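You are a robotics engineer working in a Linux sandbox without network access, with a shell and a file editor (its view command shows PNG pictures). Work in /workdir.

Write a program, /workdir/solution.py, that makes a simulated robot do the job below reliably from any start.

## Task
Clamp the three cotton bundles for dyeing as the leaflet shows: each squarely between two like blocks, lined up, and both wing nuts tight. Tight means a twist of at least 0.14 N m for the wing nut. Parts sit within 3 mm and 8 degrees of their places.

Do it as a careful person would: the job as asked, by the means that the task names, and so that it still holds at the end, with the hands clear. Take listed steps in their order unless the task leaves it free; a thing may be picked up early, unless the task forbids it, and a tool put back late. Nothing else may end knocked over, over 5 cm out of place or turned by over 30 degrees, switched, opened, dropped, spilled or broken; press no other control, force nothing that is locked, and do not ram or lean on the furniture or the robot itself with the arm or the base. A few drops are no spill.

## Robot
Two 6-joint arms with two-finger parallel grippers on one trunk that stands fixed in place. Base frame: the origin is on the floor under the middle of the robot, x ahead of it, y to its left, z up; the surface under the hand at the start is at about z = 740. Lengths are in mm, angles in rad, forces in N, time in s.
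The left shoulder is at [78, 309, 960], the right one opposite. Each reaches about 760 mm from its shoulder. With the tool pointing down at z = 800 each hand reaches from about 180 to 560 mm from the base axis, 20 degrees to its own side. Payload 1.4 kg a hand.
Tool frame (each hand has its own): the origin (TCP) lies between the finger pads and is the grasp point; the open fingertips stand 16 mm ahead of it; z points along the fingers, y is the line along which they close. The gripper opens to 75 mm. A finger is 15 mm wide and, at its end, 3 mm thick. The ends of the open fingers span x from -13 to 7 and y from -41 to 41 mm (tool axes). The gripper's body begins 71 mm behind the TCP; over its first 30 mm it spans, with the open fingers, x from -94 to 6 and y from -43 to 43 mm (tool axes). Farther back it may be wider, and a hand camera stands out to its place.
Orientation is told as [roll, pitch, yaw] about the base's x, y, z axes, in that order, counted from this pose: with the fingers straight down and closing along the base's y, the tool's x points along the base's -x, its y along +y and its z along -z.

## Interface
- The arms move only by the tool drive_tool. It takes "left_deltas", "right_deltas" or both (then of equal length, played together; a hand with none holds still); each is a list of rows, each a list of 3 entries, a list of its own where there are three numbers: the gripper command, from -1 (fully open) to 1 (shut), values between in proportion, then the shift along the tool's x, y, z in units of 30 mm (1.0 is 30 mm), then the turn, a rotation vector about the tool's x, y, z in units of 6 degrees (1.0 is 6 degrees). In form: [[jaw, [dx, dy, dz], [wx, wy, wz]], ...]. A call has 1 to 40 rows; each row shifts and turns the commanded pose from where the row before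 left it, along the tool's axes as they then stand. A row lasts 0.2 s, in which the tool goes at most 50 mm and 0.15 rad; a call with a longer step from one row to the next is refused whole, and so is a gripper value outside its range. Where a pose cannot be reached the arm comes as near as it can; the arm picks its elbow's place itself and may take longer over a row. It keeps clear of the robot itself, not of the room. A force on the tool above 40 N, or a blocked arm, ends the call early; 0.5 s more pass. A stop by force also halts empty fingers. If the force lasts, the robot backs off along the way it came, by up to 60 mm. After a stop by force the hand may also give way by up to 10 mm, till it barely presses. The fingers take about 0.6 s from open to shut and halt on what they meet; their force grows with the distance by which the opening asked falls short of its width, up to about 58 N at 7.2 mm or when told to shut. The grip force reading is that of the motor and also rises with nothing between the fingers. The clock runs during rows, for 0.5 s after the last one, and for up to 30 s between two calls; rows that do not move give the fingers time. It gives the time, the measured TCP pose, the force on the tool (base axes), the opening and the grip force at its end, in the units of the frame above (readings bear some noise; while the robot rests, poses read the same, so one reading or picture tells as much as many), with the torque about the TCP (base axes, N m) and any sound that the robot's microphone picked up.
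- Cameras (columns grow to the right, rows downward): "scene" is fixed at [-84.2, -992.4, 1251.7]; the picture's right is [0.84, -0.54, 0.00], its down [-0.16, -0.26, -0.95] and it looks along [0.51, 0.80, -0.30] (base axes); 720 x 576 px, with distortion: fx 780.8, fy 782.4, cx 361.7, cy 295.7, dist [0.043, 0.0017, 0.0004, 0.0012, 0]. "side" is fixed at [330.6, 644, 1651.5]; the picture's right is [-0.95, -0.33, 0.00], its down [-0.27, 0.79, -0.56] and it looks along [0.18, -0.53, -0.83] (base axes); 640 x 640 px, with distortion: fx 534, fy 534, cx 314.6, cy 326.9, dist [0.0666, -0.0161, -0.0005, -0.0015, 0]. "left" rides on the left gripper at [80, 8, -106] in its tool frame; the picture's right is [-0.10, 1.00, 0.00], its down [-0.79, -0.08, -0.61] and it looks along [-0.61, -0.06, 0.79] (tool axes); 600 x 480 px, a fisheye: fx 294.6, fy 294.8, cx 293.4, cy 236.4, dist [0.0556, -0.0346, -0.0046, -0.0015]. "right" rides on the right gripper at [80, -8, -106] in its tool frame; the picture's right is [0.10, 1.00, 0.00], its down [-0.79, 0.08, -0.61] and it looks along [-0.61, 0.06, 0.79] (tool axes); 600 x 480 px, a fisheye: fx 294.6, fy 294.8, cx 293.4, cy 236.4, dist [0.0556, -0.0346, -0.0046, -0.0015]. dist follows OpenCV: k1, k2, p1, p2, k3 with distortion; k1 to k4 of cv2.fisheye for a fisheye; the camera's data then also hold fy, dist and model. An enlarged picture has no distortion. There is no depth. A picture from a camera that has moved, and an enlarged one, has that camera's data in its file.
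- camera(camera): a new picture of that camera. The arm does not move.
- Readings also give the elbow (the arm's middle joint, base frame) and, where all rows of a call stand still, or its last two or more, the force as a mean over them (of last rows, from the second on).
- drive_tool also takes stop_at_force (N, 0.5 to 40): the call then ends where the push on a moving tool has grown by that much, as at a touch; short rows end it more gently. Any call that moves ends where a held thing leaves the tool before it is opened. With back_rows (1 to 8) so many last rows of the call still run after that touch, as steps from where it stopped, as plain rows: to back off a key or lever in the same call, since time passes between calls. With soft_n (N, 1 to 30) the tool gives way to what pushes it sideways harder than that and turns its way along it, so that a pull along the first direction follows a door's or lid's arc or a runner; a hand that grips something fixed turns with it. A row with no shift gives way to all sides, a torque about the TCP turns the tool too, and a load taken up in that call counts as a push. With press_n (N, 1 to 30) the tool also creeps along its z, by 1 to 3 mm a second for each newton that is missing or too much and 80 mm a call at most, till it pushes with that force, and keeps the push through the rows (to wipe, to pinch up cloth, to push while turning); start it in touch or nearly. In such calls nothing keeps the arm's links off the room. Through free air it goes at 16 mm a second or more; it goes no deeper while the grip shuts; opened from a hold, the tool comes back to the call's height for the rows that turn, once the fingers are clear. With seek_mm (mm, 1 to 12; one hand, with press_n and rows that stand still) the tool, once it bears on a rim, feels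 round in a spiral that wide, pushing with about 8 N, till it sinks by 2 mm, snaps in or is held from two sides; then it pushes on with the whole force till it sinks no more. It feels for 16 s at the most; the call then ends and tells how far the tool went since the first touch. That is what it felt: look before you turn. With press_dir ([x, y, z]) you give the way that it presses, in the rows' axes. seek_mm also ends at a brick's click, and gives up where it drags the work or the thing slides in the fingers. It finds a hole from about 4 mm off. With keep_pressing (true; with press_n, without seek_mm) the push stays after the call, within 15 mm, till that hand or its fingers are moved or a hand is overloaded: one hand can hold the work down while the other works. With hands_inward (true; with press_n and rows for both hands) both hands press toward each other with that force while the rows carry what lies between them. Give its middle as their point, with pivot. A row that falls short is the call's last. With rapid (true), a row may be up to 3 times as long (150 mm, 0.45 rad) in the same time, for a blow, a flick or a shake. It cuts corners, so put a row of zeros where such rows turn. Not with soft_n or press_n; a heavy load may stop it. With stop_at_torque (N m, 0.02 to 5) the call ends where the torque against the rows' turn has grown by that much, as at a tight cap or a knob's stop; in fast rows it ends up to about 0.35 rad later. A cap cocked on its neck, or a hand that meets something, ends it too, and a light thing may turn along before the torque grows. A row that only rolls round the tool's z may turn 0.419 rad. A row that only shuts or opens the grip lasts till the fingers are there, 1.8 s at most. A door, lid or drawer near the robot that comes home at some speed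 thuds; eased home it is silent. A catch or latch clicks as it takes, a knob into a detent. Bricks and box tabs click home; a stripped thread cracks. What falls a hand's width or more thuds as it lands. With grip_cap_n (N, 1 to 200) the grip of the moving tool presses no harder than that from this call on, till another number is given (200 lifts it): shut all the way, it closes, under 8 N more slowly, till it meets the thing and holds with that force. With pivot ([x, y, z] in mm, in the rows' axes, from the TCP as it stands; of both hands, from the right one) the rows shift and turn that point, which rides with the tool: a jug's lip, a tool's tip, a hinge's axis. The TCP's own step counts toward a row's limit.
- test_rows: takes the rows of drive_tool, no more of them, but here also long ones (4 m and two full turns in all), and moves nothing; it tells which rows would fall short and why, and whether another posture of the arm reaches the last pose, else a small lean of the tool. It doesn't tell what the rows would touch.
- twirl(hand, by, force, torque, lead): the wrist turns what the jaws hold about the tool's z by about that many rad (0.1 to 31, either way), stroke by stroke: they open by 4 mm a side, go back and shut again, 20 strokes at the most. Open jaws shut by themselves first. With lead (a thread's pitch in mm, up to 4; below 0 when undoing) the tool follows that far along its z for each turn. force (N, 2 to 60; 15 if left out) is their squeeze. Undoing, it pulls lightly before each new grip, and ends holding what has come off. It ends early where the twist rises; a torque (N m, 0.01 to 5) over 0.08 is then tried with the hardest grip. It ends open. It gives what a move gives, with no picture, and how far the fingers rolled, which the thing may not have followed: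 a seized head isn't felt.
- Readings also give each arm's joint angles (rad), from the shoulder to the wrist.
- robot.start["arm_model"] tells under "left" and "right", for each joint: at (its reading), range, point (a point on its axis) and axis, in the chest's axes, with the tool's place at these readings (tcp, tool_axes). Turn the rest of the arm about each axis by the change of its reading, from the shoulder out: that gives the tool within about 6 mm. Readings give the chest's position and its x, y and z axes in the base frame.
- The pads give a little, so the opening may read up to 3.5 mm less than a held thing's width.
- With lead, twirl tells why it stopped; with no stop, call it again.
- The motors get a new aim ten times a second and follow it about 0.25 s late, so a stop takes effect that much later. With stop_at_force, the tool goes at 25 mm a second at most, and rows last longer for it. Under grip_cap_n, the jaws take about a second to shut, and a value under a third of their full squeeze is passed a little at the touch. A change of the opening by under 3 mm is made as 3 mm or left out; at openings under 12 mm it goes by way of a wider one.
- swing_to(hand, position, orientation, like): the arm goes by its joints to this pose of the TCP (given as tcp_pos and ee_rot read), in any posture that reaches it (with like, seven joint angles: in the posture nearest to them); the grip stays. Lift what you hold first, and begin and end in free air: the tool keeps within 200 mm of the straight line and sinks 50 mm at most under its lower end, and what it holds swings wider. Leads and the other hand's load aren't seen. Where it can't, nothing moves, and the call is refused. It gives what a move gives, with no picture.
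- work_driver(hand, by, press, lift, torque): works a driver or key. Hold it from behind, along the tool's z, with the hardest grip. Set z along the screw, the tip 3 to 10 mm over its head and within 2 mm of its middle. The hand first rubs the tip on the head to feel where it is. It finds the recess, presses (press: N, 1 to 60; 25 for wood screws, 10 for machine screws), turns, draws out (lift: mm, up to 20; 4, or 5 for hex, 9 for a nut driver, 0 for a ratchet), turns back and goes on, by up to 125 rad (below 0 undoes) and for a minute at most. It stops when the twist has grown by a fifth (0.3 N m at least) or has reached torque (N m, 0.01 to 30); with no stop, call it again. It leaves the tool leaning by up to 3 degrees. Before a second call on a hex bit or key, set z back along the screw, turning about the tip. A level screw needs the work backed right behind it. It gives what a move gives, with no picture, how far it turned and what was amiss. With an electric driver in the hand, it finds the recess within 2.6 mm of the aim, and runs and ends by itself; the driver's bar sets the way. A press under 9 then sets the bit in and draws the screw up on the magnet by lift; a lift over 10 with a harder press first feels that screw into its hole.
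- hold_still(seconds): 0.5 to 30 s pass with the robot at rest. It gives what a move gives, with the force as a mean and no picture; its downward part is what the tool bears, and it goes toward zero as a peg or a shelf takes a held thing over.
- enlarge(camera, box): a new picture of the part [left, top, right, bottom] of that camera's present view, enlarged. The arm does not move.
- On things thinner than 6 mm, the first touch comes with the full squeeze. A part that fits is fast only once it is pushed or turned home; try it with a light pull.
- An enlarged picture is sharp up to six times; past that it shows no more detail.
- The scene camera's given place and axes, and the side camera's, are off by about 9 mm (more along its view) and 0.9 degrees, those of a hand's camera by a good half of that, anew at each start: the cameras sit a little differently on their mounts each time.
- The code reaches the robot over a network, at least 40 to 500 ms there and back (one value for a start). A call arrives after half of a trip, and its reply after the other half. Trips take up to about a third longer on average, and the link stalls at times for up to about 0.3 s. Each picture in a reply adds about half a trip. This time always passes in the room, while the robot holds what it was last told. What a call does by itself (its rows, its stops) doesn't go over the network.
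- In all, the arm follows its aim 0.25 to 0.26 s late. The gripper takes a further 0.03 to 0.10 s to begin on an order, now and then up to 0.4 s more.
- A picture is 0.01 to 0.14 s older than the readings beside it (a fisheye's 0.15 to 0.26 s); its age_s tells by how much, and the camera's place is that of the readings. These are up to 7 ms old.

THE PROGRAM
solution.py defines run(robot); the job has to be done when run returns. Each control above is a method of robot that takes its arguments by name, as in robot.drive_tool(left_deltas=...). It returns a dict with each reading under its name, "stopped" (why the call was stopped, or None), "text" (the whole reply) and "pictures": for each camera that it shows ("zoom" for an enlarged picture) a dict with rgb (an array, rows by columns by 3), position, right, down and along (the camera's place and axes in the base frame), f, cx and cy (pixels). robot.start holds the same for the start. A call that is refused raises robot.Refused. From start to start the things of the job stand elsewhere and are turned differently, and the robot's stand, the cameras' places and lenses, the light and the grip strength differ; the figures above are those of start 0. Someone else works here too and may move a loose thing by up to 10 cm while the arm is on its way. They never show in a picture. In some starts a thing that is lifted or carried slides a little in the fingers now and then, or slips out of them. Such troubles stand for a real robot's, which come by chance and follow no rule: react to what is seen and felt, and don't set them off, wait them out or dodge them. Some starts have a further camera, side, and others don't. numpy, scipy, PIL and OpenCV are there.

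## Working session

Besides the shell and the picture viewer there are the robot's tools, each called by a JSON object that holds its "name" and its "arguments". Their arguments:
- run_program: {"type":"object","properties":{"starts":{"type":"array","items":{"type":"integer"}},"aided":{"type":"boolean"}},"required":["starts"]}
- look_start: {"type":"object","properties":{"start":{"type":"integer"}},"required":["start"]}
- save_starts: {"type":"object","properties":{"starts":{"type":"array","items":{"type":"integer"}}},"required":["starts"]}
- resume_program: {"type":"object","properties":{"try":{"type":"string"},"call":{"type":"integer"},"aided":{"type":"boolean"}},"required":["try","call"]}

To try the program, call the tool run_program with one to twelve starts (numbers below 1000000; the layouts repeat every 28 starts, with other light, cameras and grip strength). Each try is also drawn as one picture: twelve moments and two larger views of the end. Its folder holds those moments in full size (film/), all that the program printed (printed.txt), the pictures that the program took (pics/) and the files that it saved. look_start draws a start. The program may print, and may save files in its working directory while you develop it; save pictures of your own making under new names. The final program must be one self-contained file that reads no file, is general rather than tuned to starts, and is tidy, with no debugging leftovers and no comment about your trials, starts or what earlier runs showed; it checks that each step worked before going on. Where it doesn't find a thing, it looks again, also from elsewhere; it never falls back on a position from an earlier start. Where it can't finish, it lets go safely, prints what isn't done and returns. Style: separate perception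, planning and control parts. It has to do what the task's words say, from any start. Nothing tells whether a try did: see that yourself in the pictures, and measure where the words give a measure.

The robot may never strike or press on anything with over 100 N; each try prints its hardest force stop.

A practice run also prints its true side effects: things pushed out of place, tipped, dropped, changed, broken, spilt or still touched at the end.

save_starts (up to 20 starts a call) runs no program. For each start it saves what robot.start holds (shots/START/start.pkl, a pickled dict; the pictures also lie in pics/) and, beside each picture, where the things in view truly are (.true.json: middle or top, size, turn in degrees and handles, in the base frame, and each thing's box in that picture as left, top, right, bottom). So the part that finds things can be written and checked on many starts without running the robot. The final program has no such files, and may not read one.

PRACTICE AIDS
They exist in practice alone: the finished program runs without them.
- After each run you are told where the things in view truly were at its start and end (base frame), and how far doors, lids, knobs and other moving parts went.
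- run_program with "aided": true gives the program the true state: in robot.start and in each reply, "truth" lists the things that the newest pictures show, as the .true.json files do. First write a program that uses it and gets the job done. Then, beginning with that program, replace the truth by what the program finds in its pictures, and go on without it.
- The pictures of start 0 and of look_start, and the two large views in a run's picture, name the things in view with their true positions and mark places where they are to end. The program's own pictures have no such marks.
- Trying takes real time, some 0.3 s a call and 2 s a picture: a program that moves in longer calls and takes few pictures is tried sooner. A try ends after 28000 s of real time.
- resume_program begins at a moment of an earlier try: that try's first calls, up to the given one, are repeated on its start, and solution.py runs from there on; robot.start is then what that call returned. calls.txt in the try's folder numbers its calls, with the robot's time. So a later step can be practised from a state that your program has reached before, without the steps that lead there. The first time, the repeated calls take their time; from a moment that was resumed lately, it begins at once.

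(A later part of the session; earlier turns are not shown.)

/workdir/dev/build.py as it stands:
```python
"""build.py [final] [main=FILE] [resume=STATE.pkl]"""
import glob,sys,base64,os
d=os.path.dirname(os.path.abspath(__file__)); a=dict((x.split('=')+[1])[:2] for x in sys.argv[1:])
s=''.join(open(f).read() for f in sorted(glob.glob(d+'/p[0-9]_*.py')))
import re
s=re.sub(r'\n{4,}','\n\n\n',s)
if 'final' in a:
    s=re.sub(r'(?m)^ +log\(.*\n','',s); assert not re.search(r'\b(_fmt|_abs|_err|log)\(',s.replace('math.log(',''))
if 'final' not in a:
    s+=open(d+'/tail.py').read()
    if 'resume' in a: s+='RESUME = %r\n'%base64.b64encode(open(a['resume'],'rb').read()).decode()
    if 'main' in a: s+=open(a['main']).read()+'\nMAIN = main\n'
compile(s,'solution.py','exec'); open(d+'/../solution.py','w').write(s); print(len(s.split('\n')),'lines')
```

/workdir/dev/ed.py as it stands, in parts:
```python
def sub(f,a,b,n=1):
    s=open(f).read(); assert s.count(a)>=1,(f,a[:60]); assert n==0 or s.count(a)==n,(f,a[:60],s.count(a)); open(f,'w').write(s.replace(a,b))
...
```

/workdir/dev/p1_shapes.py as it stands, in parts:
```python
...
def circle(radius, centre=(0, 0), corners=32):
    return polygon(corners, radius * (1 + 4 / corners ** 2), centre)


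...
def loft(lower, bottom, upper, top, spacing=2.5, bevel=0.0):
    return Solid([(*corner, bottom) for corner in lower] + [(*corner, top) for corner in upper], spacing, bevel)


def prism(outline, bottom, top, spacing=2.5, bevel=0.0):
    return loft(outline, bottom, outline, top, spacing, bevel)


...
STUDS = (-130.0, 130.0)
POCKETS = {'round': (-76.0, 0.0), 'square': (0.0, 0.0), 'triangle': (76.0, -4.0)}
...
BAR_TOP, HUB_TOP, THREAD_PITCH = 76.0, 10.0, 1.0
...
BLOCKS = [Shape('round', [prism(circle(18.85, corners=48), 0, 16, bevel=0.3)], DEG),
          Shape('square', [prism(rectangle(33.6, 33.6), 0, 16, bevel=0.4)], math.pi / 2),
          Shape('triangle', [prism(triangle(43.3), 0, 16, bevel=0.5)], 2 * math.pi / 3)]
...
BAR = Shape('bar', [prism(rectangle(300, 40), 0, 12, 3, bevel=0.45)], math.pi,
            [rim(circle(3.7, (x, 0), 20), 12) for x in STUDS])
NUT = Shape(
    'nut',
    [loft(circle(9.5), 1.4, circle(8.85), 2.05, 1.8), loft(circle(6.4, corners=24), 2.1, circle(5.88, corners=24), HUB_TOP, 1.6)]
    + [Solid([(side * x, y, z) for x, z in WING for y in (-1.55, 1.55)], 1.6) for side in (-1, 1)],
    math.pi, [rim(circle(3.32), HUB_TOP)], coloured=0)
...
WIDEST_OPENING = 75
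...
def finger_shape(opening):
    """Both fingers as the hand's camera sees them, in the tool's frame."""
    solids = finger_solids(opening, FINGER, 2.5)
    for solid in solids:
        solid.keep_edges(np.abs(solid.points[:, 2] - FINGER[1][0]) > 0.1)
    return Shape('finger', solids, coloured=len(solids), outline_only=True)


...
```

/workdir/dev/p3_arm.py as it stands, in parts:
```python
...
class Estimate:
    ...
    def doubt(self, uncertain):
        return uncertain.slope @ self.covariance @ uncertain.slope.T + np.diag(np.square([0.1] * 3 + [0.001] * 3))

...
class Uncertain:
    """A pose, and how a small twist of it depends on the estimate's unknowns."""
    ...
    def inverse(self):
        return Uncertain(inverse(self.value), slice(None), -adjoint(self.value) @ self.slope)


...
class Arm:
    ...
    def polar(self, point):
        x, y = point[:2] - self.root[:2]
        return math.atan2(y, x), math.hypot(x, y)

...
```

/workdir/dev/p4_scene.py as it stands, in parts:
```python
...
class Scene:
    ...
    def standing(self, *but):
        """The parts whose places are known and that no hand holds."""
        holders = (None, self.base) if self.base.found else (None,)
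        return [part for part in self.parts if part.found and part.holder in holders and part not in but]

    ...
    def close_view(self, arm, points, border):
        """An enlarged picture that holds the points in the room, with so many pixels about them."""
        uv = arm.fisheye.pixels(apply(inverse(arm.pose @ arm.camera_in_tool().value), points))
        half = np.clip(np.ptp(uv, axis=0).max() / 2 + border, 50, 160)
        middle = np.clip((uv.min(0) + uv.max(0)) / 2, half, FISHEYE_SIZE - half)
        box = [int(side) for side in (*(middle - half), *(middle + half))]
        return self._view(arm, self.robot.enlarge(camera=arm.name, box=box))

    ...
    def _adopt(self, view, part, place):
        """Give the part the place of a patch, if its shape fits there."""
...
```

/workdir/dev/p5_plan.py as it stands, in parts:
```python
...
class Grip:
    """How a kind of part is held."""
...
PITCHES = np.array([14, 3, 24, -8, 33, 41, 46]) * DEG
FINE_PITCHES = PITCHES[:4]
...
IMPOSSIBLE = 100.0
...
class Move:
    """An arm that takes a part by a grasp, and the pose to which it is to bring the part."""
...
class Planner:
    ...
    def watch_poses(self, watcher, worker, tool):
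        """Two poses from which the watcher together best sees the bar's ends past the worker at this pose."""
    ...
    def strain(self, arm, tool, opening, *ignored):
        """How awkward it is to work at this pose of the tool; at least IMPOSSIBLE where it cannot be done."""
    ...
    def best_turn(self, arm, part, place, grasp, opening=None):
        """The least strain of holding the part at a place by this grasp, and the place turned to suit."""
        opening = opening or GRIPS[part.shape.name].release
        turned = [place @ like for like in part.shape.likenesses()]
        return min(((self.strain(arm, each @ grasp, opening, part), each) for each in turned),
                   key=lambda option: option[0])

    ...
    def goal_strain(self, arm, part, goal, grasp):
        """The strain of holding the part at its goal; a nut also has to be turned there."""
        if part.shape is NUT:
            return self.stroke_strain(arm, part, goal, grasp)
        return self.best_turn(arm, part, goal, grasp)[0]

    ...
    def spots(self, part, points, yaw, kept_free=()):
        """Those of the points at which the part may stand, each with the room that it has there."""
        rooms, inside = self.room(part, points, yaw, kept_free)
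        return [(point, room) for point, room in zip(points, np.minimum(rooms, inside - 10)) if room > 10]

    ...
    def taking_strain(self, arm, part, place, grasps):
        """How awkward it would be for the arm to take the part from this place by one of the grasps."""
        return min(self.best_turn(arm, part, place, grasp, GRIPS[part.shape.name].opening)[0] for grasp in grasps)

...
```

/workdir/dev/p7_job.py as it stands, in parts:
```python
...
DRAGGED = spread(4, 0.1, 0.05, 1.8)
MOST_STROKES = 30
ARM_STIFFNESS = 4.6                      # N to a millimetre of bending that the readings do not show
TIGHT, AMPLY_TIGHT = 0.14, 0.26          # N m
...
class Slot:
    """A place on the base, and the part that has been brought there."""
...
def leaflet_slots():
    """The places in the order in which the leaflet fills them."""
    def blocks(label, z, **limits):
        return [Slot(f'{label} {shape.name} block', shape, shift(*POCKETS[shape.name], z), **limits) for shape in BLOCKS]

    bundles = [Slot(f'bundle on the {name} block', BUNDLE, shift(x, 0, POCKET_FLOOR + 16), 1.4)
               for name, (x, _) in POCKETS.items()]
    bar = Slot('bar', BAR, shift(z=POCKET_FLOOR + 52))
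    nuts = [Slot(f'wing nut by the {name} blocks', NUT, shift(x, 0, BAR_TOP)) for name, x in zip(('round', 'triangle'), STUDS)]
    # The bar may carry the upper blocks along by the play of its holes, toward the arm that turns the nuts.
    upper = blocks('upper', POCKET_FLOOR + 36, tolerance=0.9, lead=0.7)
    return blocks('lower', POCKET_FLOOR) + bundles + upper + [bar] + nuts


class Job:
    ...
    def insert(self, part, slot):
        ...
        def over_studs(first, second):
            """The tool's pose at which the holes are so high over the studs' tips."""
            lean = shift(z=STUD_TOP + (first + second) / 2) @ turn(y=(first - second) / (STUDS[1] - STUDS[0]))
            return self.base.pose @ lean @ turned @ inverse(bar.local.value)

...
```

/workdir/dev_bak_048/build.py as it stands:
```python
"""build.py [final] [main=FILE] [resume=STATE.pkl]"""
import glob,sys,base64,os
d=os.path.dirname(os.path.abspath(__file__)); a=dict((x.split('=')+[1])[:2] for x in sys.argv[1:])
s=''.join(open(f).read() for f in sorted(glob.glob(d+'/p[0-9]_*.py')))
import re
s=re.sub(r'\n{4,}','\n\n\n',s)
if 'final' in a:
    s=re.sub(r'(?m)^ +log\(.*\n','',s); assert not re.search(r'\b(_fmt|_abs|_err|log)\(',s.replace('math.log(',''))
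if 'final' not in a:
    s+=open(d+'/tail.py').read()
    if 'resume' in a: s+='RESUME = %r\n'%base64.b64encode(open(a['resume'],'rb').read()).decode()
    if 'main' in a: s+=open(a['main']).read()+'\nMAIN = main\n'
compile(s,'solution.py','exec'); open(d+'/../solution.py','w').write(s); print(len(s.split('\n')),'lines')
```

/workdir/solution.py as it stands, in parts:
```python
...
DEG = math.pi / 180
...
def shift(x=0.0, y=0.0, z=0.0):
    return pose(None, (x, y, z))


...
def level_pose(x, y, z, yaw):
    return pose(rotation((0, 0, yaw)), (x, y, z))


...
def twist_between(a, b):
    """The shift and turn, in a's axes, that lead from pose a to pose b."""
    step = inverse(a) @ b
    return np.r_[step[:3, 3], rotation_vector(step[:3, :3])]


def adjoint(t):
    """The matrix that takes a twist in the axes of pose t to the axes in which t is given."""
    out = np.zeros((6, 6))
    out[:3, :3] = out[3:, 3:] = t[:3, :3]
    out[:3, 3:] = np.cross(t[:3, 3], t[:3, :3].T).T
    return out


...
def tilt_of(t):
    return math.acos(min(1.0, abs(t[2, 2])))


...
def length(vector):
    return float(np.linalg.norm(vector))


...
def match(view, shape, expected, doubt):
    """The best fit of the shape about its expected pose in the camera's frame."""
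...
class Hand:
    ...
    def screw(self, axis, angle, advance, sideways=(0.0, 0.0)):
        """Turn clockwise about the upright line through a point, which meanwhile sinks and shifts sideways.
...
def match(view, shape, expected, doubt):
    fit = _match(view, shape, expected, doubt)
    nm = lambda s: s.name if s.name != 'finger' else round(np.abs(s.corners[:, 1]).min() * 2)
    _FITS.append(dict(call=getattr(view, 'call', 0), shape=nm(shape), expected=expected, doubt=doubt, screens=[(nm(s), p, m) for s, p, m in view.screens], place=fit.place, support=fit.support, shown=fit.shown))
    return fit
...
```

```bash
cd /workdir/dev && python build.py final && awk 'length>120{print FILENAME":"FNR": "length}' p[0-7]_*.py | wc -l && awk 'length>120{print FILENAME":"FNR": "$0}' p[0-7]_*.py | grep -v "log(" ; cat ed.py; cat tail.py
```

```text
2190 lines
21
p1_shapes.py:160:     [loft(circle(9.5), 1.4, circle(8.85), 2.05, 1.8), loft(circle(6.4, corners=24), 2.1, circle(5.88, corners=24), HUB_TOP, 1.6)]
p1_shapes.py:169: WRIST_AND_CAMERA = [prism(rectangle(90, 80, (-44, 0)), -200, -102, 20), prism(rectangle(30, 46, (86, 0)), -127, -94, 10)]
p3_arm.py:46:         return Uncertain(self.value @ other.value, slice(None), adjoint(inverse(other.value)) @ self.slope + other.slope)
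p4_scene.py:82:         fit = max((match(view, finger_shape(WIDEST_OPENING), shift(z=depth) @ expected.value, self.estimate.doubt(expected))
p4_scene.py:169:                     self._adopt(self.close_view(view.arm, [point + (0, 0, 10)], 50) if shape is NUT else view, part, place)
p4_scene.py:183:         under = [other for other in self.standing(part) if other.settled and length((other.position - part.position)[:2]) < 20]
p5_plan.py:27:          'bundle': Grip(52, 15, 4.5), 'bar': Grip(40, 55, 3.0, pitch=3 * DEG), 'nut': Grip(36, 200, 6.0, yaw=math.pi / 2)}
p5_plan.py:194:         failures = sum(length(twist_between(tool, failed) * (1, 1, 1, 50, 50, 50)) < 30 for failed in self.failed_grasps)
p5_plan.py:264:         return [grasp for grasp in grasps if goal is not None and self.goal_strain(arm, part, goal, grasp) < IMPOSSIBLE] or grasps
p5_plan.py:274:         pickups = sorted(self.pickups(part, FINE_PITCHES if part.shape is BAR else PITCHES), key=lambda pickup: pickup[0])
p5_plan.py:289:                       for cost, _, grasp in [pickup for pickup in pickups if pickup[1] is arm][:4] if awkwardness < IMPOSSIBLE]
p5_plan.py:311:                    for point, room in self.spots(part, points, yaw) for arm in self.scene.arms if arm.polar(point)[1] < 560]
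p5_plan.py:318:             if rooms[1:].min() < min(8, rooms[0]) or self.taking_strain(taker, part, level_pose(*point, yaw), grasps) >= IMPOSSIBLE:
p5_plan.py:323:                     strain = max(self.strain(arm, tool, 0, part) for tool in tools) + 8 * max(0, tilt_of(tools[0]) - 35 * DEG)
p7_job.py:45:         return [Slot(f'{label} {shape.name} block', shape, shift(*POCKETS[shape.name], z), **limits) for shape in BLOCKS]
p7_job.py:50:     nuts = [Slot(f'wing nut by the {name} blocks', NUT, shift(x, 0, BAR_TOP)) for name, x in zip(('round', 'triangle'), STUDS)]
p7_job.py:310:         watch = functools.partial(self.watch, watcher, self.planner.watch_poses(watcher.arm, hand.arm, over_studs(8, 8)), bar)
p7_job.py:334:         return length(miss[:2]) < allowed and abs(miss[2]) < 2.5 and length(miss[3:5]) < 3.5 * DEG and abs(miss[5]) < 4 * DEG
p7_job.py:387:             turned = sum(hand.screw(nut.position, angle * DEG, advance)[0] for angle, advance in ((60, 0.5), (50, 3), (70, 1)))
p7_job.py:439:             turned, torque = hand.screw(axis, angle, THREAD_PITCH * angle / (2 * math.pi) + 0.25 * bearing, aim - axis[:2])
p7_job.py:535:         print('Not done: ' + '; '.join(undone) + '.' if undone else 'The three bundles are clamped and both wing nuts are tight.')
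def sub(f,a,b,n=1):
    s=open(f).read(); assert s.count(a)>=1,(f,a[:60]); assert n==0 or s.count(a)==n,(f,a[:60],s.count(a)); open(f,'w').write(s.replace(a,b))
def between(f,a,b,new):
    s=open(f).read(); i=s.index(a); j=s.index(b,i) if b else len(s); open(f,'w').write(s[:i]+new+s[j:])


# ---------------------------------------------------------------- development only
import pickle as _pickle, time as _time, traceback as _tb
np.set_printoptions(precision=1, suppress=True, linewidth=200)
_LOG = open('log.txt', 'w'); _FITS = []; _TRUTHS = []; _ST = dict(call=0, truth=None, t=0)
def log(*a): print('[%d %.0fs]' % (_ST['call'], _ST['t']), *a, file=_LOG, flush=True)
def _fmt(t): return '(%.1f %.1f %.1f|%.1f %.1f %.1f)' % (*t[:3], *(t[3:] / DEG))
def _abs(p): return '(%.1f %.1f %.1f yaw %.1f tilt %.1f)' % (*p[:3, 3], yaw_of(p) / DEG, tilt_of(p) / DEG)
class _Proxy:
    def __init__(s, robot): s._r = robot; s.start = robot.start; s.Refused = robot.Refused
    def __getattr__(s, name):
        def call(**k):
            _ST['call'] += 1
            try: r = getattr(s._r, name)(**k)
            except Exception as e: log('REFUSED', name, e); raise
            if r.get('truth'): _ST['truth'] = r['truth']
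            if 'time' in r: _ST['t'] = r['time']
            if name not in ('camera', 'enlarge'):
                h = 'left' if 'left_deltas' in k or k.get('hand') == 'left' else 'right'
                o = {a: b for a, b in k.items() if 'deltas' not in a}
                log(name, h, len(k.get(h + '_deltas', [])), o or '', r.get(h + '_tcp_pos'), 'F', r.get(h + '_mean force') or r.get(h + '_force'), 'T', r.get(h + '_wrist_torque'), 'w', r.get(h + '_grip_width'), r.get(h + '_gripper_force'), r['stopped'] or '',
                    *[l for l in r['text'].split('\n') if (':' not in l[:26] and 'joints allow' not in l) or 'sound' in l.lower() or 'heard' in l.lower()][:3])
            return r
        return call
def _true(part):
    T = _ST['truth']
    if not T: return None
    if isinstance(T, dict): T = T['things']
    c = [t for t in T if part.shape.name in t['name'].split()]
    if not c: return None
    t = min(c, key=lambda t: length(np.array(t['centre']) - part.position - (0, 0, part.shape.height / 2)))
    z = t['foot_top_z'][0] if not t.get('tilt') or part.shape is BASE else t['centre'][2] - part.shape.height / 2
    return level_pose(*(np.array(t['centre']) - 6.25 * ('triangle' in t['name']) * heading((t['yaw'] + 90) * DEG))[:2], z, t['yaw'] * DEG), t.get('tilt', 0)
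def _err(job, part):
    t = _true(part)
    if t is None: return ''
    d = part.position - t[0][:3, 3]; out = 'err %s %.1f' % (d, wrap(yaw_of(part.pose) - yaw_of(t[0]), part.shape.symmetry) / DEG)
    b = _true(job.base)
    if b is not None and part is not job.base and part.holder is not None:
        a = inverse(job.base.pose) @ part.pose; c = inverse(b[0]) @ t[0]
        out = 'onbase est %s true %s %s' % (_abs(a), _abs(c), t[1])
    return out
_match = match
def match(view, shape, expected, doubt):
    fit = _match(view, shape, expected, doubt)
    nm = lambda s: s.name if s.name != 'finger' else round(np.abs(s.corners[:, 1]).min() * 2)
    _FITS.append(dict(call=getattr(view, 'call', 0), shape=nm(shape), expected=expected, doubt=doubt, screens=[(nm(s), p, m) for s, p, m in view.screens], place=fit.place, support=fit.support, shown=fit.shown))
    return fit
def _wrap(cls, name, after):
    f = getattr(cls, name)
    def g(self, *a, **k):
        r = f(self, *a, **k); after(self, r, *a); return r
    setattr(cls, name, g)
_wrap(Scene, '_view', lambda s, v, *a: setattr(v, 'call', _ST['call']))
def _m(tag):
    def after(s, ok, view, part, *a):
        f = _FITS[-1]
        log(' ', tag, '#%d' % (len(_FITS) - 1), part.shape.name, s.parts.index(part), 'OK' if ok else 'FAIL', 'sup %.2f shown %.2f d %.0f' % (f['support'], f['shown'], length(f['place'][:3, 3])), _fmt(twist_between(f['expected'], f['place'])), _err(s, part) if ok else '')
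    return after
_wrap(Scene, 'measure', _m('measure')); _wrap(Scene, '_adopt', _m('adopt'))
_wrap(Scene, 'calibrate_camera', lambda s, ok, arm: log('calibrate', arm.calibrated, '%.2f' % max(f['support'] for f in _FITS[-7:]), _fmt(twist_between(np.eye(4), arm.mount.value))))
def _state(job):
    s = job.scene; H = [None, s.base] + s.arms
    return dict(cov=s.estimate.covariance.copy(), values=[u.value for u in s.estimate.unknowns], parts=[(H.index(p.holder), p.found) for p in s.parts], table=s.table_outline, depth=s.table_depth,
                arms=[(a.read, a.lens, a.opening, job.hands[a].jaw) for a in s.arms], slots=[s.parts.index(x.part) if x.part else None for x in getattr(job, 'slots', [])],
                lenses={a.name: {k: v for k, v in job.scene.robot.start['pictures'][a.name].items() if k != 'rgb'} for a in s.arms}, call=_ST['call'])
def _restore(job, st):
    s = job.scene; H = [None, s.base] + s.arms
    s.estimate.covariance[:] = st['cov']; s.table_outline = st['table']; s.table_depth = st.get('depth', 660)
    for u, v in zip(s.estimate.unknowns, st['values']): u.value = v
    for p, (h, f) in zip(s.parts, st['parts']): p.holder, p.found = H[h], f
    for a, (r, l, o, j) in zip(s.arms, st['arms']): a.read, a.lens, a.opening, job.hands[a].jaw = r, l, o, j
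    for x, i in zip(getattr(job, 'slots', []), st['slots']):
        x.part = None if i is None else s.parts[i]
        if x.part:
            x.part.settled = x.shape is not NUT
            if x.is_pocket: x.part.local.reset(x.shape.turned_like(x.place, x.part.local.value), SEATED)
def checkpoint(job, tag):
    _pickle.dump(_state(job), open('state_%04d.pkl' % _ST['call'], 'wb')); log('CHECKPOINT', tag)
def report(job):
    for a in job.scene.arms: log(a.name, 'errors', a.errors.value[:12] / DEG, a.errors.value[12:])
    for i, p in enumerate(job.scene.parts): log(i, p.shape.name, _abs(p.pose) if p.found else 'MISSING')
def _trace(name):
    if not hasattr(Job, name): return
    f = getattr(Job, name)
    def g(self, *a, **k):
        d = lambda x: '%s%d' % (x.shape.name, self.scene.parts.index(x)) if isinstance(x, Part) else getattr(x, 'label', None) or (x.arm.name if hasattr(x, 'arm') else '')
        if name in ('fit_bar', 'start_nut', 'tighten'): verdict(self, self.scene.robot, False)
        if name in CHECKPOINTS: checkpoint(self, name + ' ' + ' '.join(map(d, a)))
        else: log('>', name, *map(d, a))
        try: return f(self, *a, **k)
        except Trouble as e: log('TROUBLE in', name, e); raise
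    setattr(Job, name, g)
CHECKPOINTS = ['fill', 'slide_base', 'tighten', 'draw_in']
for _n in CHECKPOINTS + ['survey', 'take', 'set_down', 'recover', 'bring', 'insert', 'start_nut', 'fit_bar']: _trace(_n)
def verdict(job, px, show=True):
    """True errors of the parts on the base, from the practice aid."""
    if not _ST['truth']: return
    T = px.camera(camera='scene').get('truth'); T = T['things'] if isinstance(T, dict) else T
    b = [t for t in T if 'base' in t['name'].split()][0]; B = level_pose(*b['centre'][:2], TABLE_Z, b['yaw'] * DEG)
    e = job.base.pose; dy = wrap(yaw_of(e) - yaw_of(B), math.pi)
    def centroid(t):
        c = np.array(t['centre'], float)
        return c - 6.25 * heading((t['yaw'] + 90) * DEG) if 'triangle' in t['name'] else c
    B = level_pose(*b['centre'][:2], TABLE_Z, yaw_of(e) - dy); out = []
    for s in job.slots:
        c = [(t, apply(inverse(B), centroid(t)) - s.place[:3, 3] - (0, 0, s.shape.height / 2)) for t in T if s.shape.name in t['name'].split()]
        if not c or s.part is None: continue
        t, d = min(c, key=lambda o: length(o[1]))
        out.append('%s(%.0f %.0f|%.0f)' % (s.shape.name[:2], d[0], d[1], wrap(t['yaw'] * DEG - yaw_of(B), s.shape.symmetry) / DEG if s.shape is not NUT else t['centre'][2]))
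        if show: log('true', s.label, d, 'est', _fmt(twist_between(s.shape.turned_like(s.place, s.part.local.value), s.part.local.value)))
    log('VERDICT', *out); _TRUTHS.append((_ST['call'], T)); _pickle.dump(_TRUTHS, open('truths.pkl', 'wb'))
    if show: print(*out)
RESUME = None; MAIN = None
def run(robot):
    px = _Proxy(robot); t0 = _time.process_time()
    if RESUME:
        st = _pickle.loads(__import__('base64').b64decode(RESUME)); _ST['call'] = st['call']
        px.start = dict(robot.start, pictures={k: dict(v, rgb=np.zeros((480, 600, 3))) for k, v in st['lenses'].items()})
    job = Job(px)
    if RESUME: _restore(job, st)
    try: MAIN(job) if MAIN else job.run()
    except Exception: log(_tb.format_exc()); print(_tb.format_exc().strip().split("\n")[-1])
    report(job); checkpoint(job, 'end')
    try: verdict(job, px)
    except Exception: log(_tb.format_exc())
    _pickle.dump(_FITS, open('fits.pkl', 'wb'))
    print('calls', _ST['call'], 'sim', _ST['t'], 'cpu %.0f' % (_time.process_time() - t0), 'missing', [p.shape.name for p in job.scene.parts if not p.found])
```

```bash
cd /workdir/dev && sed -n 156,171p p1_shapes.py; echo ...; sed -n 44,47p p3_arm.py; echo ...; sed -n 78,86p p4_scene.py; echo ...; sed -n 125,190p p4_scene.py; echo ...; sed -n 24,29p p5_plan.py; echo ...; sed -n 188,198p p5_plan.py; echo ...; sed -n 255,330p p5_plan.py
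```

```text
BAR = Shape('bar', [prism(rectangle(300, 40), 0, 12, 3, bevel=0.45)], math.pi,
            [rim(circle(3.7, (x, 0), 20), 12) for x in STUDS])
NUT = Shape(
    'nut',
    [loft(circle(9.5), 1.4, circle(8.85), 2.05, 1.8), loft(circle(6.4, corners=24), 2.1, circle(5.88, corners=24), HUB_TOP, 1.6)]
    + [Solid([(side * x, y, z) for x, z in WING for y in (-1.55, 1.55)], 1.6) for side in (-1, 1)],
    math.pi, [rim(circle(3.32), HUB_TOP)], coloured=0)

# Cuts through a finger in the tool's frame: z, back x, front x, thickness.
FINGER = [(16.0, -6.5, 6.5, 2.5), (-12.8, -31.8, 7.8, 6.3), (-51.0, -65.0, 9.0, 21.3)]
FINGER_ROOT = [(-12.8, -38.0, 7.8, 6.3), (-42.0, -96.0, 9.0, 20.0), (-70.0, -96.0, 9.0, 26.0)]
WIDEST_OPENING = 75
PALM = Shape('palm', [prism(rectangle(107, 130, (-42.5, 0)), -102, -58, 12)])
WRIST_AND_CAMERA = [prism(rectangle(90, 80, (-44, 0)), -200, -102, 20), prism(rectangle(30, 46, (86, 0)), -127, -94, 10)]


...

    def __matmul__(self, other):
        return Uncertain(self.value @ other.value, slice(None), adjoint(inverse(other.value)) @ self.slope + other.slope)

...
        """Learn from the open fingers where the camera sits on the hand."""
        view = self._view(arm, self.robot.enlarge(camera=arm.name, box=[170, 120, 430, 380]))
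        expected = arm.camera_in_tool().inverse()
        view.screens = [(PALM, expected.value, 8.0)]
        fit = max((match(view, finger_shape(WIDEST_OPENING), shift(z=depth) @ expected.value, self.estimate.doubt(expected))
                   for depth in (0, -5, 5, -10, 10, -15, 15)), key=lambda fit: fit.support)
        arm.calibrated = fit.support > 0.7
        if arm.calibrated:
            self.estimate.absorb(expected, fit)
...
            part.put(None, guess, ON_TABLE)
            sight = unit(apply(inverse(guess), view.pose[:3, 3]))
            known = np.diag([0, 0, 0, 0, 0, (3 * DEG) ** -2 if part.shape.radius > 60 else 0.0])
            known[:3, :3] = (np.eye(3) - np.outer(sight, sight)) / 4 ** 2
            fits.append(self._fit(view, part, known))
        fit = max(fits, key=lambda fit: fit.support)
        if fit.support < (0.6 if part.shape in (BASE, NUT) else 0.75) or fit.shown < (0.4 if laden else 0.7):
            part.put(None, before, ON_TABLE)
            return False
        part.put(None, flat_on_table(view.pose @ fit.place), ON_TABLE)
        self.estimate.absorb(self._in_camera(view, part), fit)
        part.found = True
        self.table_depth = max(self.table_depth, apply(part.pose, part.shape.corners)[:, 0].max() + 25)
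        return True

    def _taken(self, view, point):
        """Whether a known part stands at this point of the table or hides it."""
        for other in self.standing() + [part for part in self.parts if isinstance(part.holder, Arm)]:
            back = inverse(other.pose)
            if other.shape.hides(apply(back, view.pose[:3, 3]), apply(back, [point + (0, 0, 10)]), 7.0)[0]:
                return True
        return False

    def missing(self, *shapes):
        return [part for part in self.parts if not part.found and (part.shape in shapes or not shapes)]

    def _guesses(self, view, shape):
        """Places in the room at which the view may show a missing part of this shape."""
        if self.missing(shape):
            self._stage(view)
            yield from list(patches(view, shape))[:6]
        if self.missing(shape) and shape is not NUT:
            self._stage(view, self.missing(shape)[0])
            yield from best_cover(view, shape)

    def discover(self, view):
        """Search a wide view for the parts whose places are not known."""
        for shape in BLOCKS + [BUNDLE, BASE, BAR, NUT]:
            for place in self._guesses(view, shape):
                self._stage(view)
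                point = place[:3, 3]
                clear = view.shows(apply(inverse(view.pose), [point]))[0] and not self._taken(view, point)
                if self.missing(shape) and clear and length(point - view.pose[:3, 3]) < 560:
                    part = min(self.missing(shape), key=lambda part: length(part.position - point))
                    self._adopt(self.close_view(view.arm, [point + (0, 0, 10)], 50) if shape is NUT else view, part, place)

    def _note_table(self, view):
        self._stage(view)
        mask = cv2.erode((view.share('table') > 0.7).astype(np.uint8), np.ones((7, 7)))
        _, labels, stats, _ = cv2.connectedComponentsWithStats(mask)
        large = np.isin(labels, np.flatnonzero(stats[1:, cv2.CC_STAT_AREA] > 3000) + 1)
        ground = view.on_level(np.argwhere(large)[::7, ::-1], TABLE_Z)
        ground = ground[np.linalg.norm(ground - view.pose[:3, 3], axis=1) < 410, :2].astype(np.float32)
        if len(ground):
            self.table_outline = cv2.convexHull(np.vstack([self.table_outline, ground]))[:, 0]

    def measure_closely(self, arm, part):
        """Measure the part, and the settled ones under it, in one enlarged picture."""
        under = [other for other in self.standing(part) if other.settled and length((other.position - part.position)[:2]) < 20]
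        view = self.close_view(arm, np.vstack([apply(each.pose, each.shape.corners) for each in [part] + under]), 14)
        for other in under:
            if self.shown(view, other) > 0.2:
                self.measure(view, other)
        return self.measure(view, part)

    def measure_ends(self, arm, bar):
...


GRIPS = {'round': Grip(38, 30, 7.0), 'square': Grip(33.6, 30, 7.0), 'triangle': Grip(37.5, 30, 7.0, across=6.25),
         'bundle': Grip(52, 15, 4.5), 'bar': Grip(40, 55, 3.0, pitch=3 * DEG), 'nut': Grip(36, 200, 6.0, yaw=math.pi / 2)}
STUD_GRIP = Grip(6, 55, 50)
PITCHES = np.array([14, 3, 24, -8, 33, 41, 46]) * DEG
...
        heights = apply(tool, gripper.corners)[:, 2]
        if slack < 0 or heights[gripper.corners[:, 2] < -20].min() < TABLE_Z + 7 or arm.meets_body(tool):
            return IMPOSSIBLE * (2 + abs(slack))
        clearance = self.clearance(gripper, tool, *ignored, floor=heights.min() - 1.0)
        if clearance < 2.5:
            return IMPOSSIBLE + 2.5 - clearance
        failures = sum(length(twist_between(tool, failed) * (1, 1, 1, 50, 50, 50)) < 30 for failed in self.failed_grasps)
        return 4 * max(0.0, 0.2 - slack) + max(0.0, 1 - clearance / 12) + 0.15 * abs(arm.joints(tool)[5]) + failures

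    def best_turn(self, arm, part, place, grasp, opening=None):
        """The least strain of holding the part at a place by this grasp, and the place turned to suit."""
...

    def spots(self, part, points, yaw, kept_free=()):
        """Those of the points at which the part may stand, each with the room that it has there."""
        rooms, inside = self.room(part, points, yaw, kept_free)
        return [(point, room) for point, room in zip(points, np.minimum(rooms, inside - 10)) if room > 10]

    def useful_grasps(self, arm, part, goal=None):
        """The grasps by which the arm could take the part on to its goal, if it has one."""
        grasps = [grasp for _, grasp in ways_to_hold(part.shape, FINE_PITCHES[:3])]
        return [grasp for grasp in grasps if goal is not None and self.goal_strain(arm, part, goal, grasp) < IMPOSSIBLE] or grasps

    def taking_strain(self, arm, part, place, grasps):
        """How awkward it would be for the arm to take the part from this place by one of the grasps."""
        return min(self.best_turn(arm, part, place, grasp, GRIPS[part.shape.name].opening)[0] for grasp in grasps)

    def relay(self, part, receiver, final_goal, kept_free):
        """A move that sets the part down on the table where the receiving arm gets at it well, or None."""
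        grasps = self.useful_grasps(receiver, part, final_goal)
        elsewhere = TABLE_GRID[np.linalg.norm(TABLE_GRID - part.position, axis=1) > 30]
        pickups = sorted(self.pickups(part, FINE_PITCHES if part.shape is BAR else PITCHES), key=lambda pickup: pickup[0])
        yaws = np.arange(0, 180, 15) * DEG if part.shape is BAR else [0.0]
        options = [(max(0, abs(receiver.polar(point)[1] - 370) - 80) / 25 + max(0, arm.polar(point)[1] - 480) / 50
                    + max(0, 50 - room) / 15 + length(point - part.position) / 400, arm, point, yaw)
                   for yaw in yaws if pickups for point, room in self.spots(part, elsewhere, yaw, kept_free)
                   for arm in {pickup[1] for pickup in pickups}]
        moves = []
        for awkwardness, arm, point, yaw in sorted(options, key=lambda option: option[0])[:150]:
            if moves and awkwardness > easiest(moves).cost - 1:
                break
            if part.shape is not BAR:
                yaw = np.mean([each.polar(point)[0] for each in (arm, receiver)]) - GRIPS[part.shape.name].yaw
            goal = level_pose(*point, yaw)
            awkwardness += self.taking_strain(receiver, part, goal, grasps)
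            moves += [Move(cost + awkwardness + self.best_turn(arm, part, goal, grasp)[0], arm, grasp, goal)
                      for cost, _, grasp in [pickup for pickup in pickups if pickup[1] is arm][:4] if awkwardness < IMPOSSIBLE]
            moves = [move for move in moves if move.cost < IMPOSSIBLE]
        return easiest(moves)

    @staticmethod
    def press_pose(arm, point, roll):
        """The pose, as upright as the arm's reach allows, at which the shut fingertips bear on a point."""
        for pitch in np.arange(0, 56, 3) * DEG:
            tool = tool_pose((0, 0, 0), arm.polar(point)[0], pitch) @ turn(z=roll)
            tips = apply(tool, SHUT_TIPS)
            tool[:3, 3] = point - (*tips[:, :2].mean(0), tips[:, 2].min())
            if arm.slack(tool) > 0.06:
                break
        return tool

    def drag(self, part, receiver):
        """How to draw in a part that no grasp reaches by pressing on its top: the arm and the tool's poses, or None."""
        yaw, top = yaw_of(part.pose), np.array([0, 0, HUB_TOP if part.shape is NUT else part.shape.height])
        steps = np.array([(x, y, 0) for x in range(-200, 1, 10) for y in range(-300, 301, 20)])
        points = flat_on_table(part.pose)[:3, 3] + steps
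        options = [(length(point - part.position) / 100 + max(0, 35 - room) / 8 + max(0, arm.polar(point)[1] - 490) / 15
                    + 3 * (arm is not receiver), arm, point)
                   for point, room in self.spots(part, points, yaw) for arm in self.scene.arms if arm.polar(point)[1] < 560]
        best, grasps = (IMPOSSIBLE, None), self.useful_grasps(receiver, part)
        for awkwardness, taker, point in sorted(options, key=lambda option: option[0])[:200]:
            if awkwardness > best[0] - 0.5:
                break
            track = np.linspace(part.position, point, 2 + int(length(point - part.position) / 25))
            rooms = self.room(part, track, yaw)[0]
            if rooms[1:].min() < min(8, rooms[0]) or self.taking_strain(taker, part, level_pose(*point, yaw), grasps) >= IMPOSSIBLE:
                continue
            for arm, roll in itertools.product(self.scene.arms, (-90 * DEG, 90 * DEG)):
                if arm.polar(part.position)[1] < 750:
                    tools = [self.press_pose(arm, each + top, roll) for each in track]
                    strain = max(self.strain(arm, tool, 0, part) for tool in tools) + 8 * max(0, tilt_of(tools[0]) - 35 * DEG)
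                    best = min(best, (awkwardness + strain, (arm, tools)), key=lambda option: option[0])
        return best[1]

    # ---------------------------------------------------------------- the base

    @staticmethod
    def stretch(arm, *base_poses):
```

```bash
cd /workdir/dev && cat > /tmp/e1.py <<'EOF'
import sys; sys.path.insert(0,'/workdir/dev')
from ed import *
sub('p1_shapes.py',"""    [loft(circle(9.5), 1.4, circle(8.85), 2.05, 1.8), loft(circle(6.4, corners=24), 2.1, circle(5.88, corners=24), HUB_TOP, 1.6)]
""","""    [loft(circle(9.5), 1.4, circle(8.85), 2.05, 1.8),
     loft(circle(6.4, corners=24), 2.1, circle(5.88, corners=24), HUB_TOP, 1.6)]
""")
sub('p1_shapes.py',"""-200, -102, 20), prism(""","""-200, -102, 20),
                    prism(""")
sub('p3_arm.py',"""        return Uncertain(self.value @ other.value, slice(None), adjoint(inverse(other.value)) @ self.slope + other.slope)
""","""        slope = adjoint(inverse(other.value)) @ self.slope + other.slope
        return Uncertain(self.value @ other.value, slice(None), slope)
""")
sub('p4_scene.py',"""        fit = max((match(view, finger_shape(WIDEST_OPENING), shift(z=depth) @ expected.value, self.estimate.doubt(expected))
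                   for depth in (0, -5, 5, -10, 10, -15, 15)), key=lambda fit: fit.support)
""","""        fingers, doubt = finger_shape(WIDEST_OPENING), self.estimate.doubt(expected)
        fit = max((match(view, fingers, shift(z=depth) @ expected.value, doubt)
                   for depth in (0, -5, 5, -10, 10, -15, 15)), key=lambda fit: fit.support)
""")
sub('p4_scene.py',"""                    self._adopt(self.close_view(view.arm, [point + (0, 0, 10)], 50) if shape is NUT else view, part, place)
""","""                    closer = self.close_view(view.arm, [point + (0, 0, 10)], 50) if shape is NUT else view
                    self._adopt(closer, part, place)
""")
sub('p4_scene.py',"""        under = [other for other in self.standing(part) if other.settled and length((other.position - part.position)[:2]) < 20]
""","""        under = [other for other in self.standing(part)
                 if other.settled and length((other.position - part.position)[:2]) < 20]
""")
sub('p5_plan.py',"""GRIPS = {'round': Grip(38, 30, 7.0), 'square': Grip(33.6, 30, 7.0), 'triangle': Grip(37.5, 30, 7.0, across=6.25),
         'bundle': Grip(52, 15, 4.5), 'bar': Grip(40, 55, 3.0, pitch=3 * DEG), 'nut': Grip(36, 200, 6.0, yaw=math.pi / 2)}
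""","""GRIPS = {'round': Grip(38, 30, 7.0),
         'square': Grip(33.6, 30, 7.0),
         'triangle': Grip(37.5, 30, 7.0, across=6.25),
         'bundle': Grip(52, 15, 4.5),
         'bar': Grip(40, 55, 3.0, pitch=3 * DEG),
         'nut': Grip(36, 200, 6.0, yaw=math.pi / 2)}
""")
sub('p5_plan.py',"""        failures = sum(length(twist_between(tool, failed) * (1, 1, 1, 50, 50, 50)) < 30 for failed in self.failed_grasps)
""","""        failures = sum(length(twist_between(tool, failed) * (1, 1, 1, 50, 50, 50)) < 30
                       for failed in self.failed_grasps)
""")
sub('p5_plan.py',"""        return [grasp for grasp in grasps if goal is not None and self.goal_strain(arm, part, goal, grasp) < IMPOSSIBLE] or grasps
""","""        return [grasp for grasp in grasps
                if goal is not None and self.goal_strain(arm, part, goal, grasp) < IMPOSSIBLE] or grasps
""")
sub('p5_plan.py',"""        pickups = sorted(self.pickups(part, FINE_PITCHES if part.shape is BAR else PITCHES), key=lambda pickup: pickup[0])
""","""        pitches = FINE_PITCHES if part.shape is BAR else PITCHES
        pickups = sorted(self.pickups(part, pitches), key=lambda pickup: pickup[0])
""")
sub('p5_plan.py',"""            moves += [Move(cost + awkwardness + self.best_turn(arm, part, goal, grasp)[0], arm, grasp, goal)
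                      for cost, _, grasp in [pickup for pickup in pickups if pickup[1] is arm][:4] if awkwardness < IMPOSSIBLE]
""","""            own = [pickup for pickup in pickups if pickup[1] is arm][:4]
            moves += [Move(cost + awkwardness + self.best_turn(arm, part, goal, grasp)[0], arm, grasp, goal)
                      for cost, _, grasp in own if awkwardness < IMPOSSIBLE]
""")
sub('p5_plan.py',"""                   for point, room in self.spots(part, points, yaw) for arm in self.scene.arms if arm.polar(point)[1] < 560]
""","""                   for point, room in self.spots(part, points, yaw)
                   for arm in self.scene.arms if arm.polar(point)[1] < 560]
""")
sub('p5_plan.py',"""            if rooms[1:].min() < min(8, rooms[0]) or self.taking_strain(taker, part, level_pose(*point, yaw), grasps) >= IMPOSSIBLE:
""","""            blocked = rooms[1:].min() < min(8, rooms[0])
            if blocked or self.taking_strain(taker, part, level_pose(*point, yaw), grasps) >= IMPOSSIBLE:
""")
sub('p5_plan.py',"""                    strain = max(self.strain(arm, tool, 0, part) for tool in tools) + 8 * max(0, tilt_of(tools[0]) - 35 * DEG)
""","""                    strain = max(self.strain(arm, tool, 0, part) for tool in tools)
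                    strain += 8 * max(0, tilt_of(tools[0]) - 35 * DEG)
""")
sub('p7_job.py',"""        return [Slot(f'{label} {shape.name} block', shape, shift(*POCKETS[shape.name], z), **limits) for shape in BLOCKS]
""","""        return [Slot(f'{label} {shape.name} block', shape, shift(*POCKETS[shape.name], z), **limits)
                for shape in BLOCKS]
""")
sub('p7_job.py',"""    nuts = [Slot(f'wing nut by the {name} blocks', NUT, shift(x, 0, BAR_TOP)) for name, x in zip(('round', 'triangle'), STUDS)]
""","""    nuts = [Slot(f'wing nut by the {name} blocks', NUT, shift(x, 0, BAR_TOP))
            for name, x in zip(('round', 'triangle'), STUDS)]
""")
sub('p7_job.py',"""POCKET_FLOOR + 16), 1.4)""","""POCKET_FLOOR + 16), tolerance=1.15)""")
sub('p7_job.py',"""        watch = functools.partial(self.watch, watcher, self.planner.watch_poses(watcher.arm, hand.arm, over_studs(8, 8)), bar)
""","""        stands = self.planner.watch_poses(watcher.arm, hand.arm, over_studs(8, 8))
        watch = functools.partial(self.watch, watcher, stands, bar)
""")
sub('p7_job.py',"""        return length(miss[:2]) < allowed and abs(miss[2]) < 2.5 and length(miss[3:5]) < 3.5 * DEG and abs(miss[5]) < 4 * DEG
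""","""        level = abs(miss[2]) < 2.5 and length(miss[3:5]) < 3.5 * DEG
        return level and length(miss[:2]) < allowed and abs(miss[5]) < 4 * DEG
""")
sub('p7_job.py',"""            turned = sum(hand.screw(nut.position, angle * DEG, advance)[0] for angle, advance in ((60, 0.5), (50, 3), (70, 1)))
""","""            turned = sum(hand.screw(nut.position, angle, advance)[0] for angle, advance in FIRST_TURNS)
""")
sub('p7_job.py',"""MOST_STROKES = 30
""","""FIRST_TURNS = [(60 * DEG, 0.5), (50 * DEG, 3), (70 * DEG, 1)]      # angle, and how far the nut is pressed on
MOST_STROKES = 30
""")
sub('p7_job.py',"""            turned, torque = hand.screw(axis, angle, THREAD_PITCH * angle / (2 * math.pi) + 0.25 * bearing, aim - axis[:2])
""","""            advance = THREAD_PITCH * angle / (2 * math.pi) + 0.25 * bearing
            turned, torque = hand.screw(axis, angle, advance, aim - axis[:2])
""")
sub('p7_job.py',"""        print('Not done: ' + '; '.join(undone) + '.' if undone else 'The three bundles are clamped and both wing nuts are tight.')
""","""        if undone:
            print('Not done: ' + '; '.join(undone) + '.')
        else:
            print('The three bundles are clamped and both wing nuts are tight.')
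""")
EOF
python /tmp/e1.py && python build.py final && awk 'length>120{print FNR": "$0}' ../solution.py; sed -n 1,60p ../solution.py
```

```text
2216 lines
"""Clamp three cotton bundles between like resist blocks, as the dye clamp's leaflet shows.

The file has five parts: geometry, shapes of the parts, perception, planning and control,
and the job itself.  Lengths are in mm, angles in rad; a pose is a 4 x 4 matrix.
"""
import contextlib
import functools
import itertools
import math
from dataclasses import dataclass, field

import cv2
import numpy as np
from scipy.ndimage import gaussian_filter1d
from scipy.spatial import ConvexHull
from scipy.spatial.transform import Rotation

# ======================================================================================
# Geometry
# ======================================================================================

TABLE_Z = 740.0
DEG = math.pi / 180
FINGERS_DOWN = np.diag([-1.0, 1.0, -1.0])


def rotation(vector):
    return cv2.Rodrigues(np.asarray(vector, float))[0]


def rotation_vector(matrix):
    return Rotation.from_matrix(matrix).as_rotvec()


def pose(rot=None, position=(0, 0, 0)):
    out = np.eye(4)
    if rot is not None:
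        out[:3, :3] = rot
    out[:3, 3] = position
    return out


def shift(x=0.0, y=0.0, z=0.0):
    return pose(None, (x, y, z))


def turn(x=0.0, y=0.0, z=0.0):
    return pose(rotation((x, y, z)))


def level_pose(x, y, z, yaw):
    return pose(rotation((0, 0, yaw)), (x, y, z))


def tool_pose(position, yaw, pitch=0.0):
    """The tool heading along yaw, its fingers raised forward from straight down by pitch."""
    return pose(rotation((0, 0, yaw)) @ rotation((0, -pitch, 0)) @ FINGERS_DOWN, position)


def inverse(t):
```

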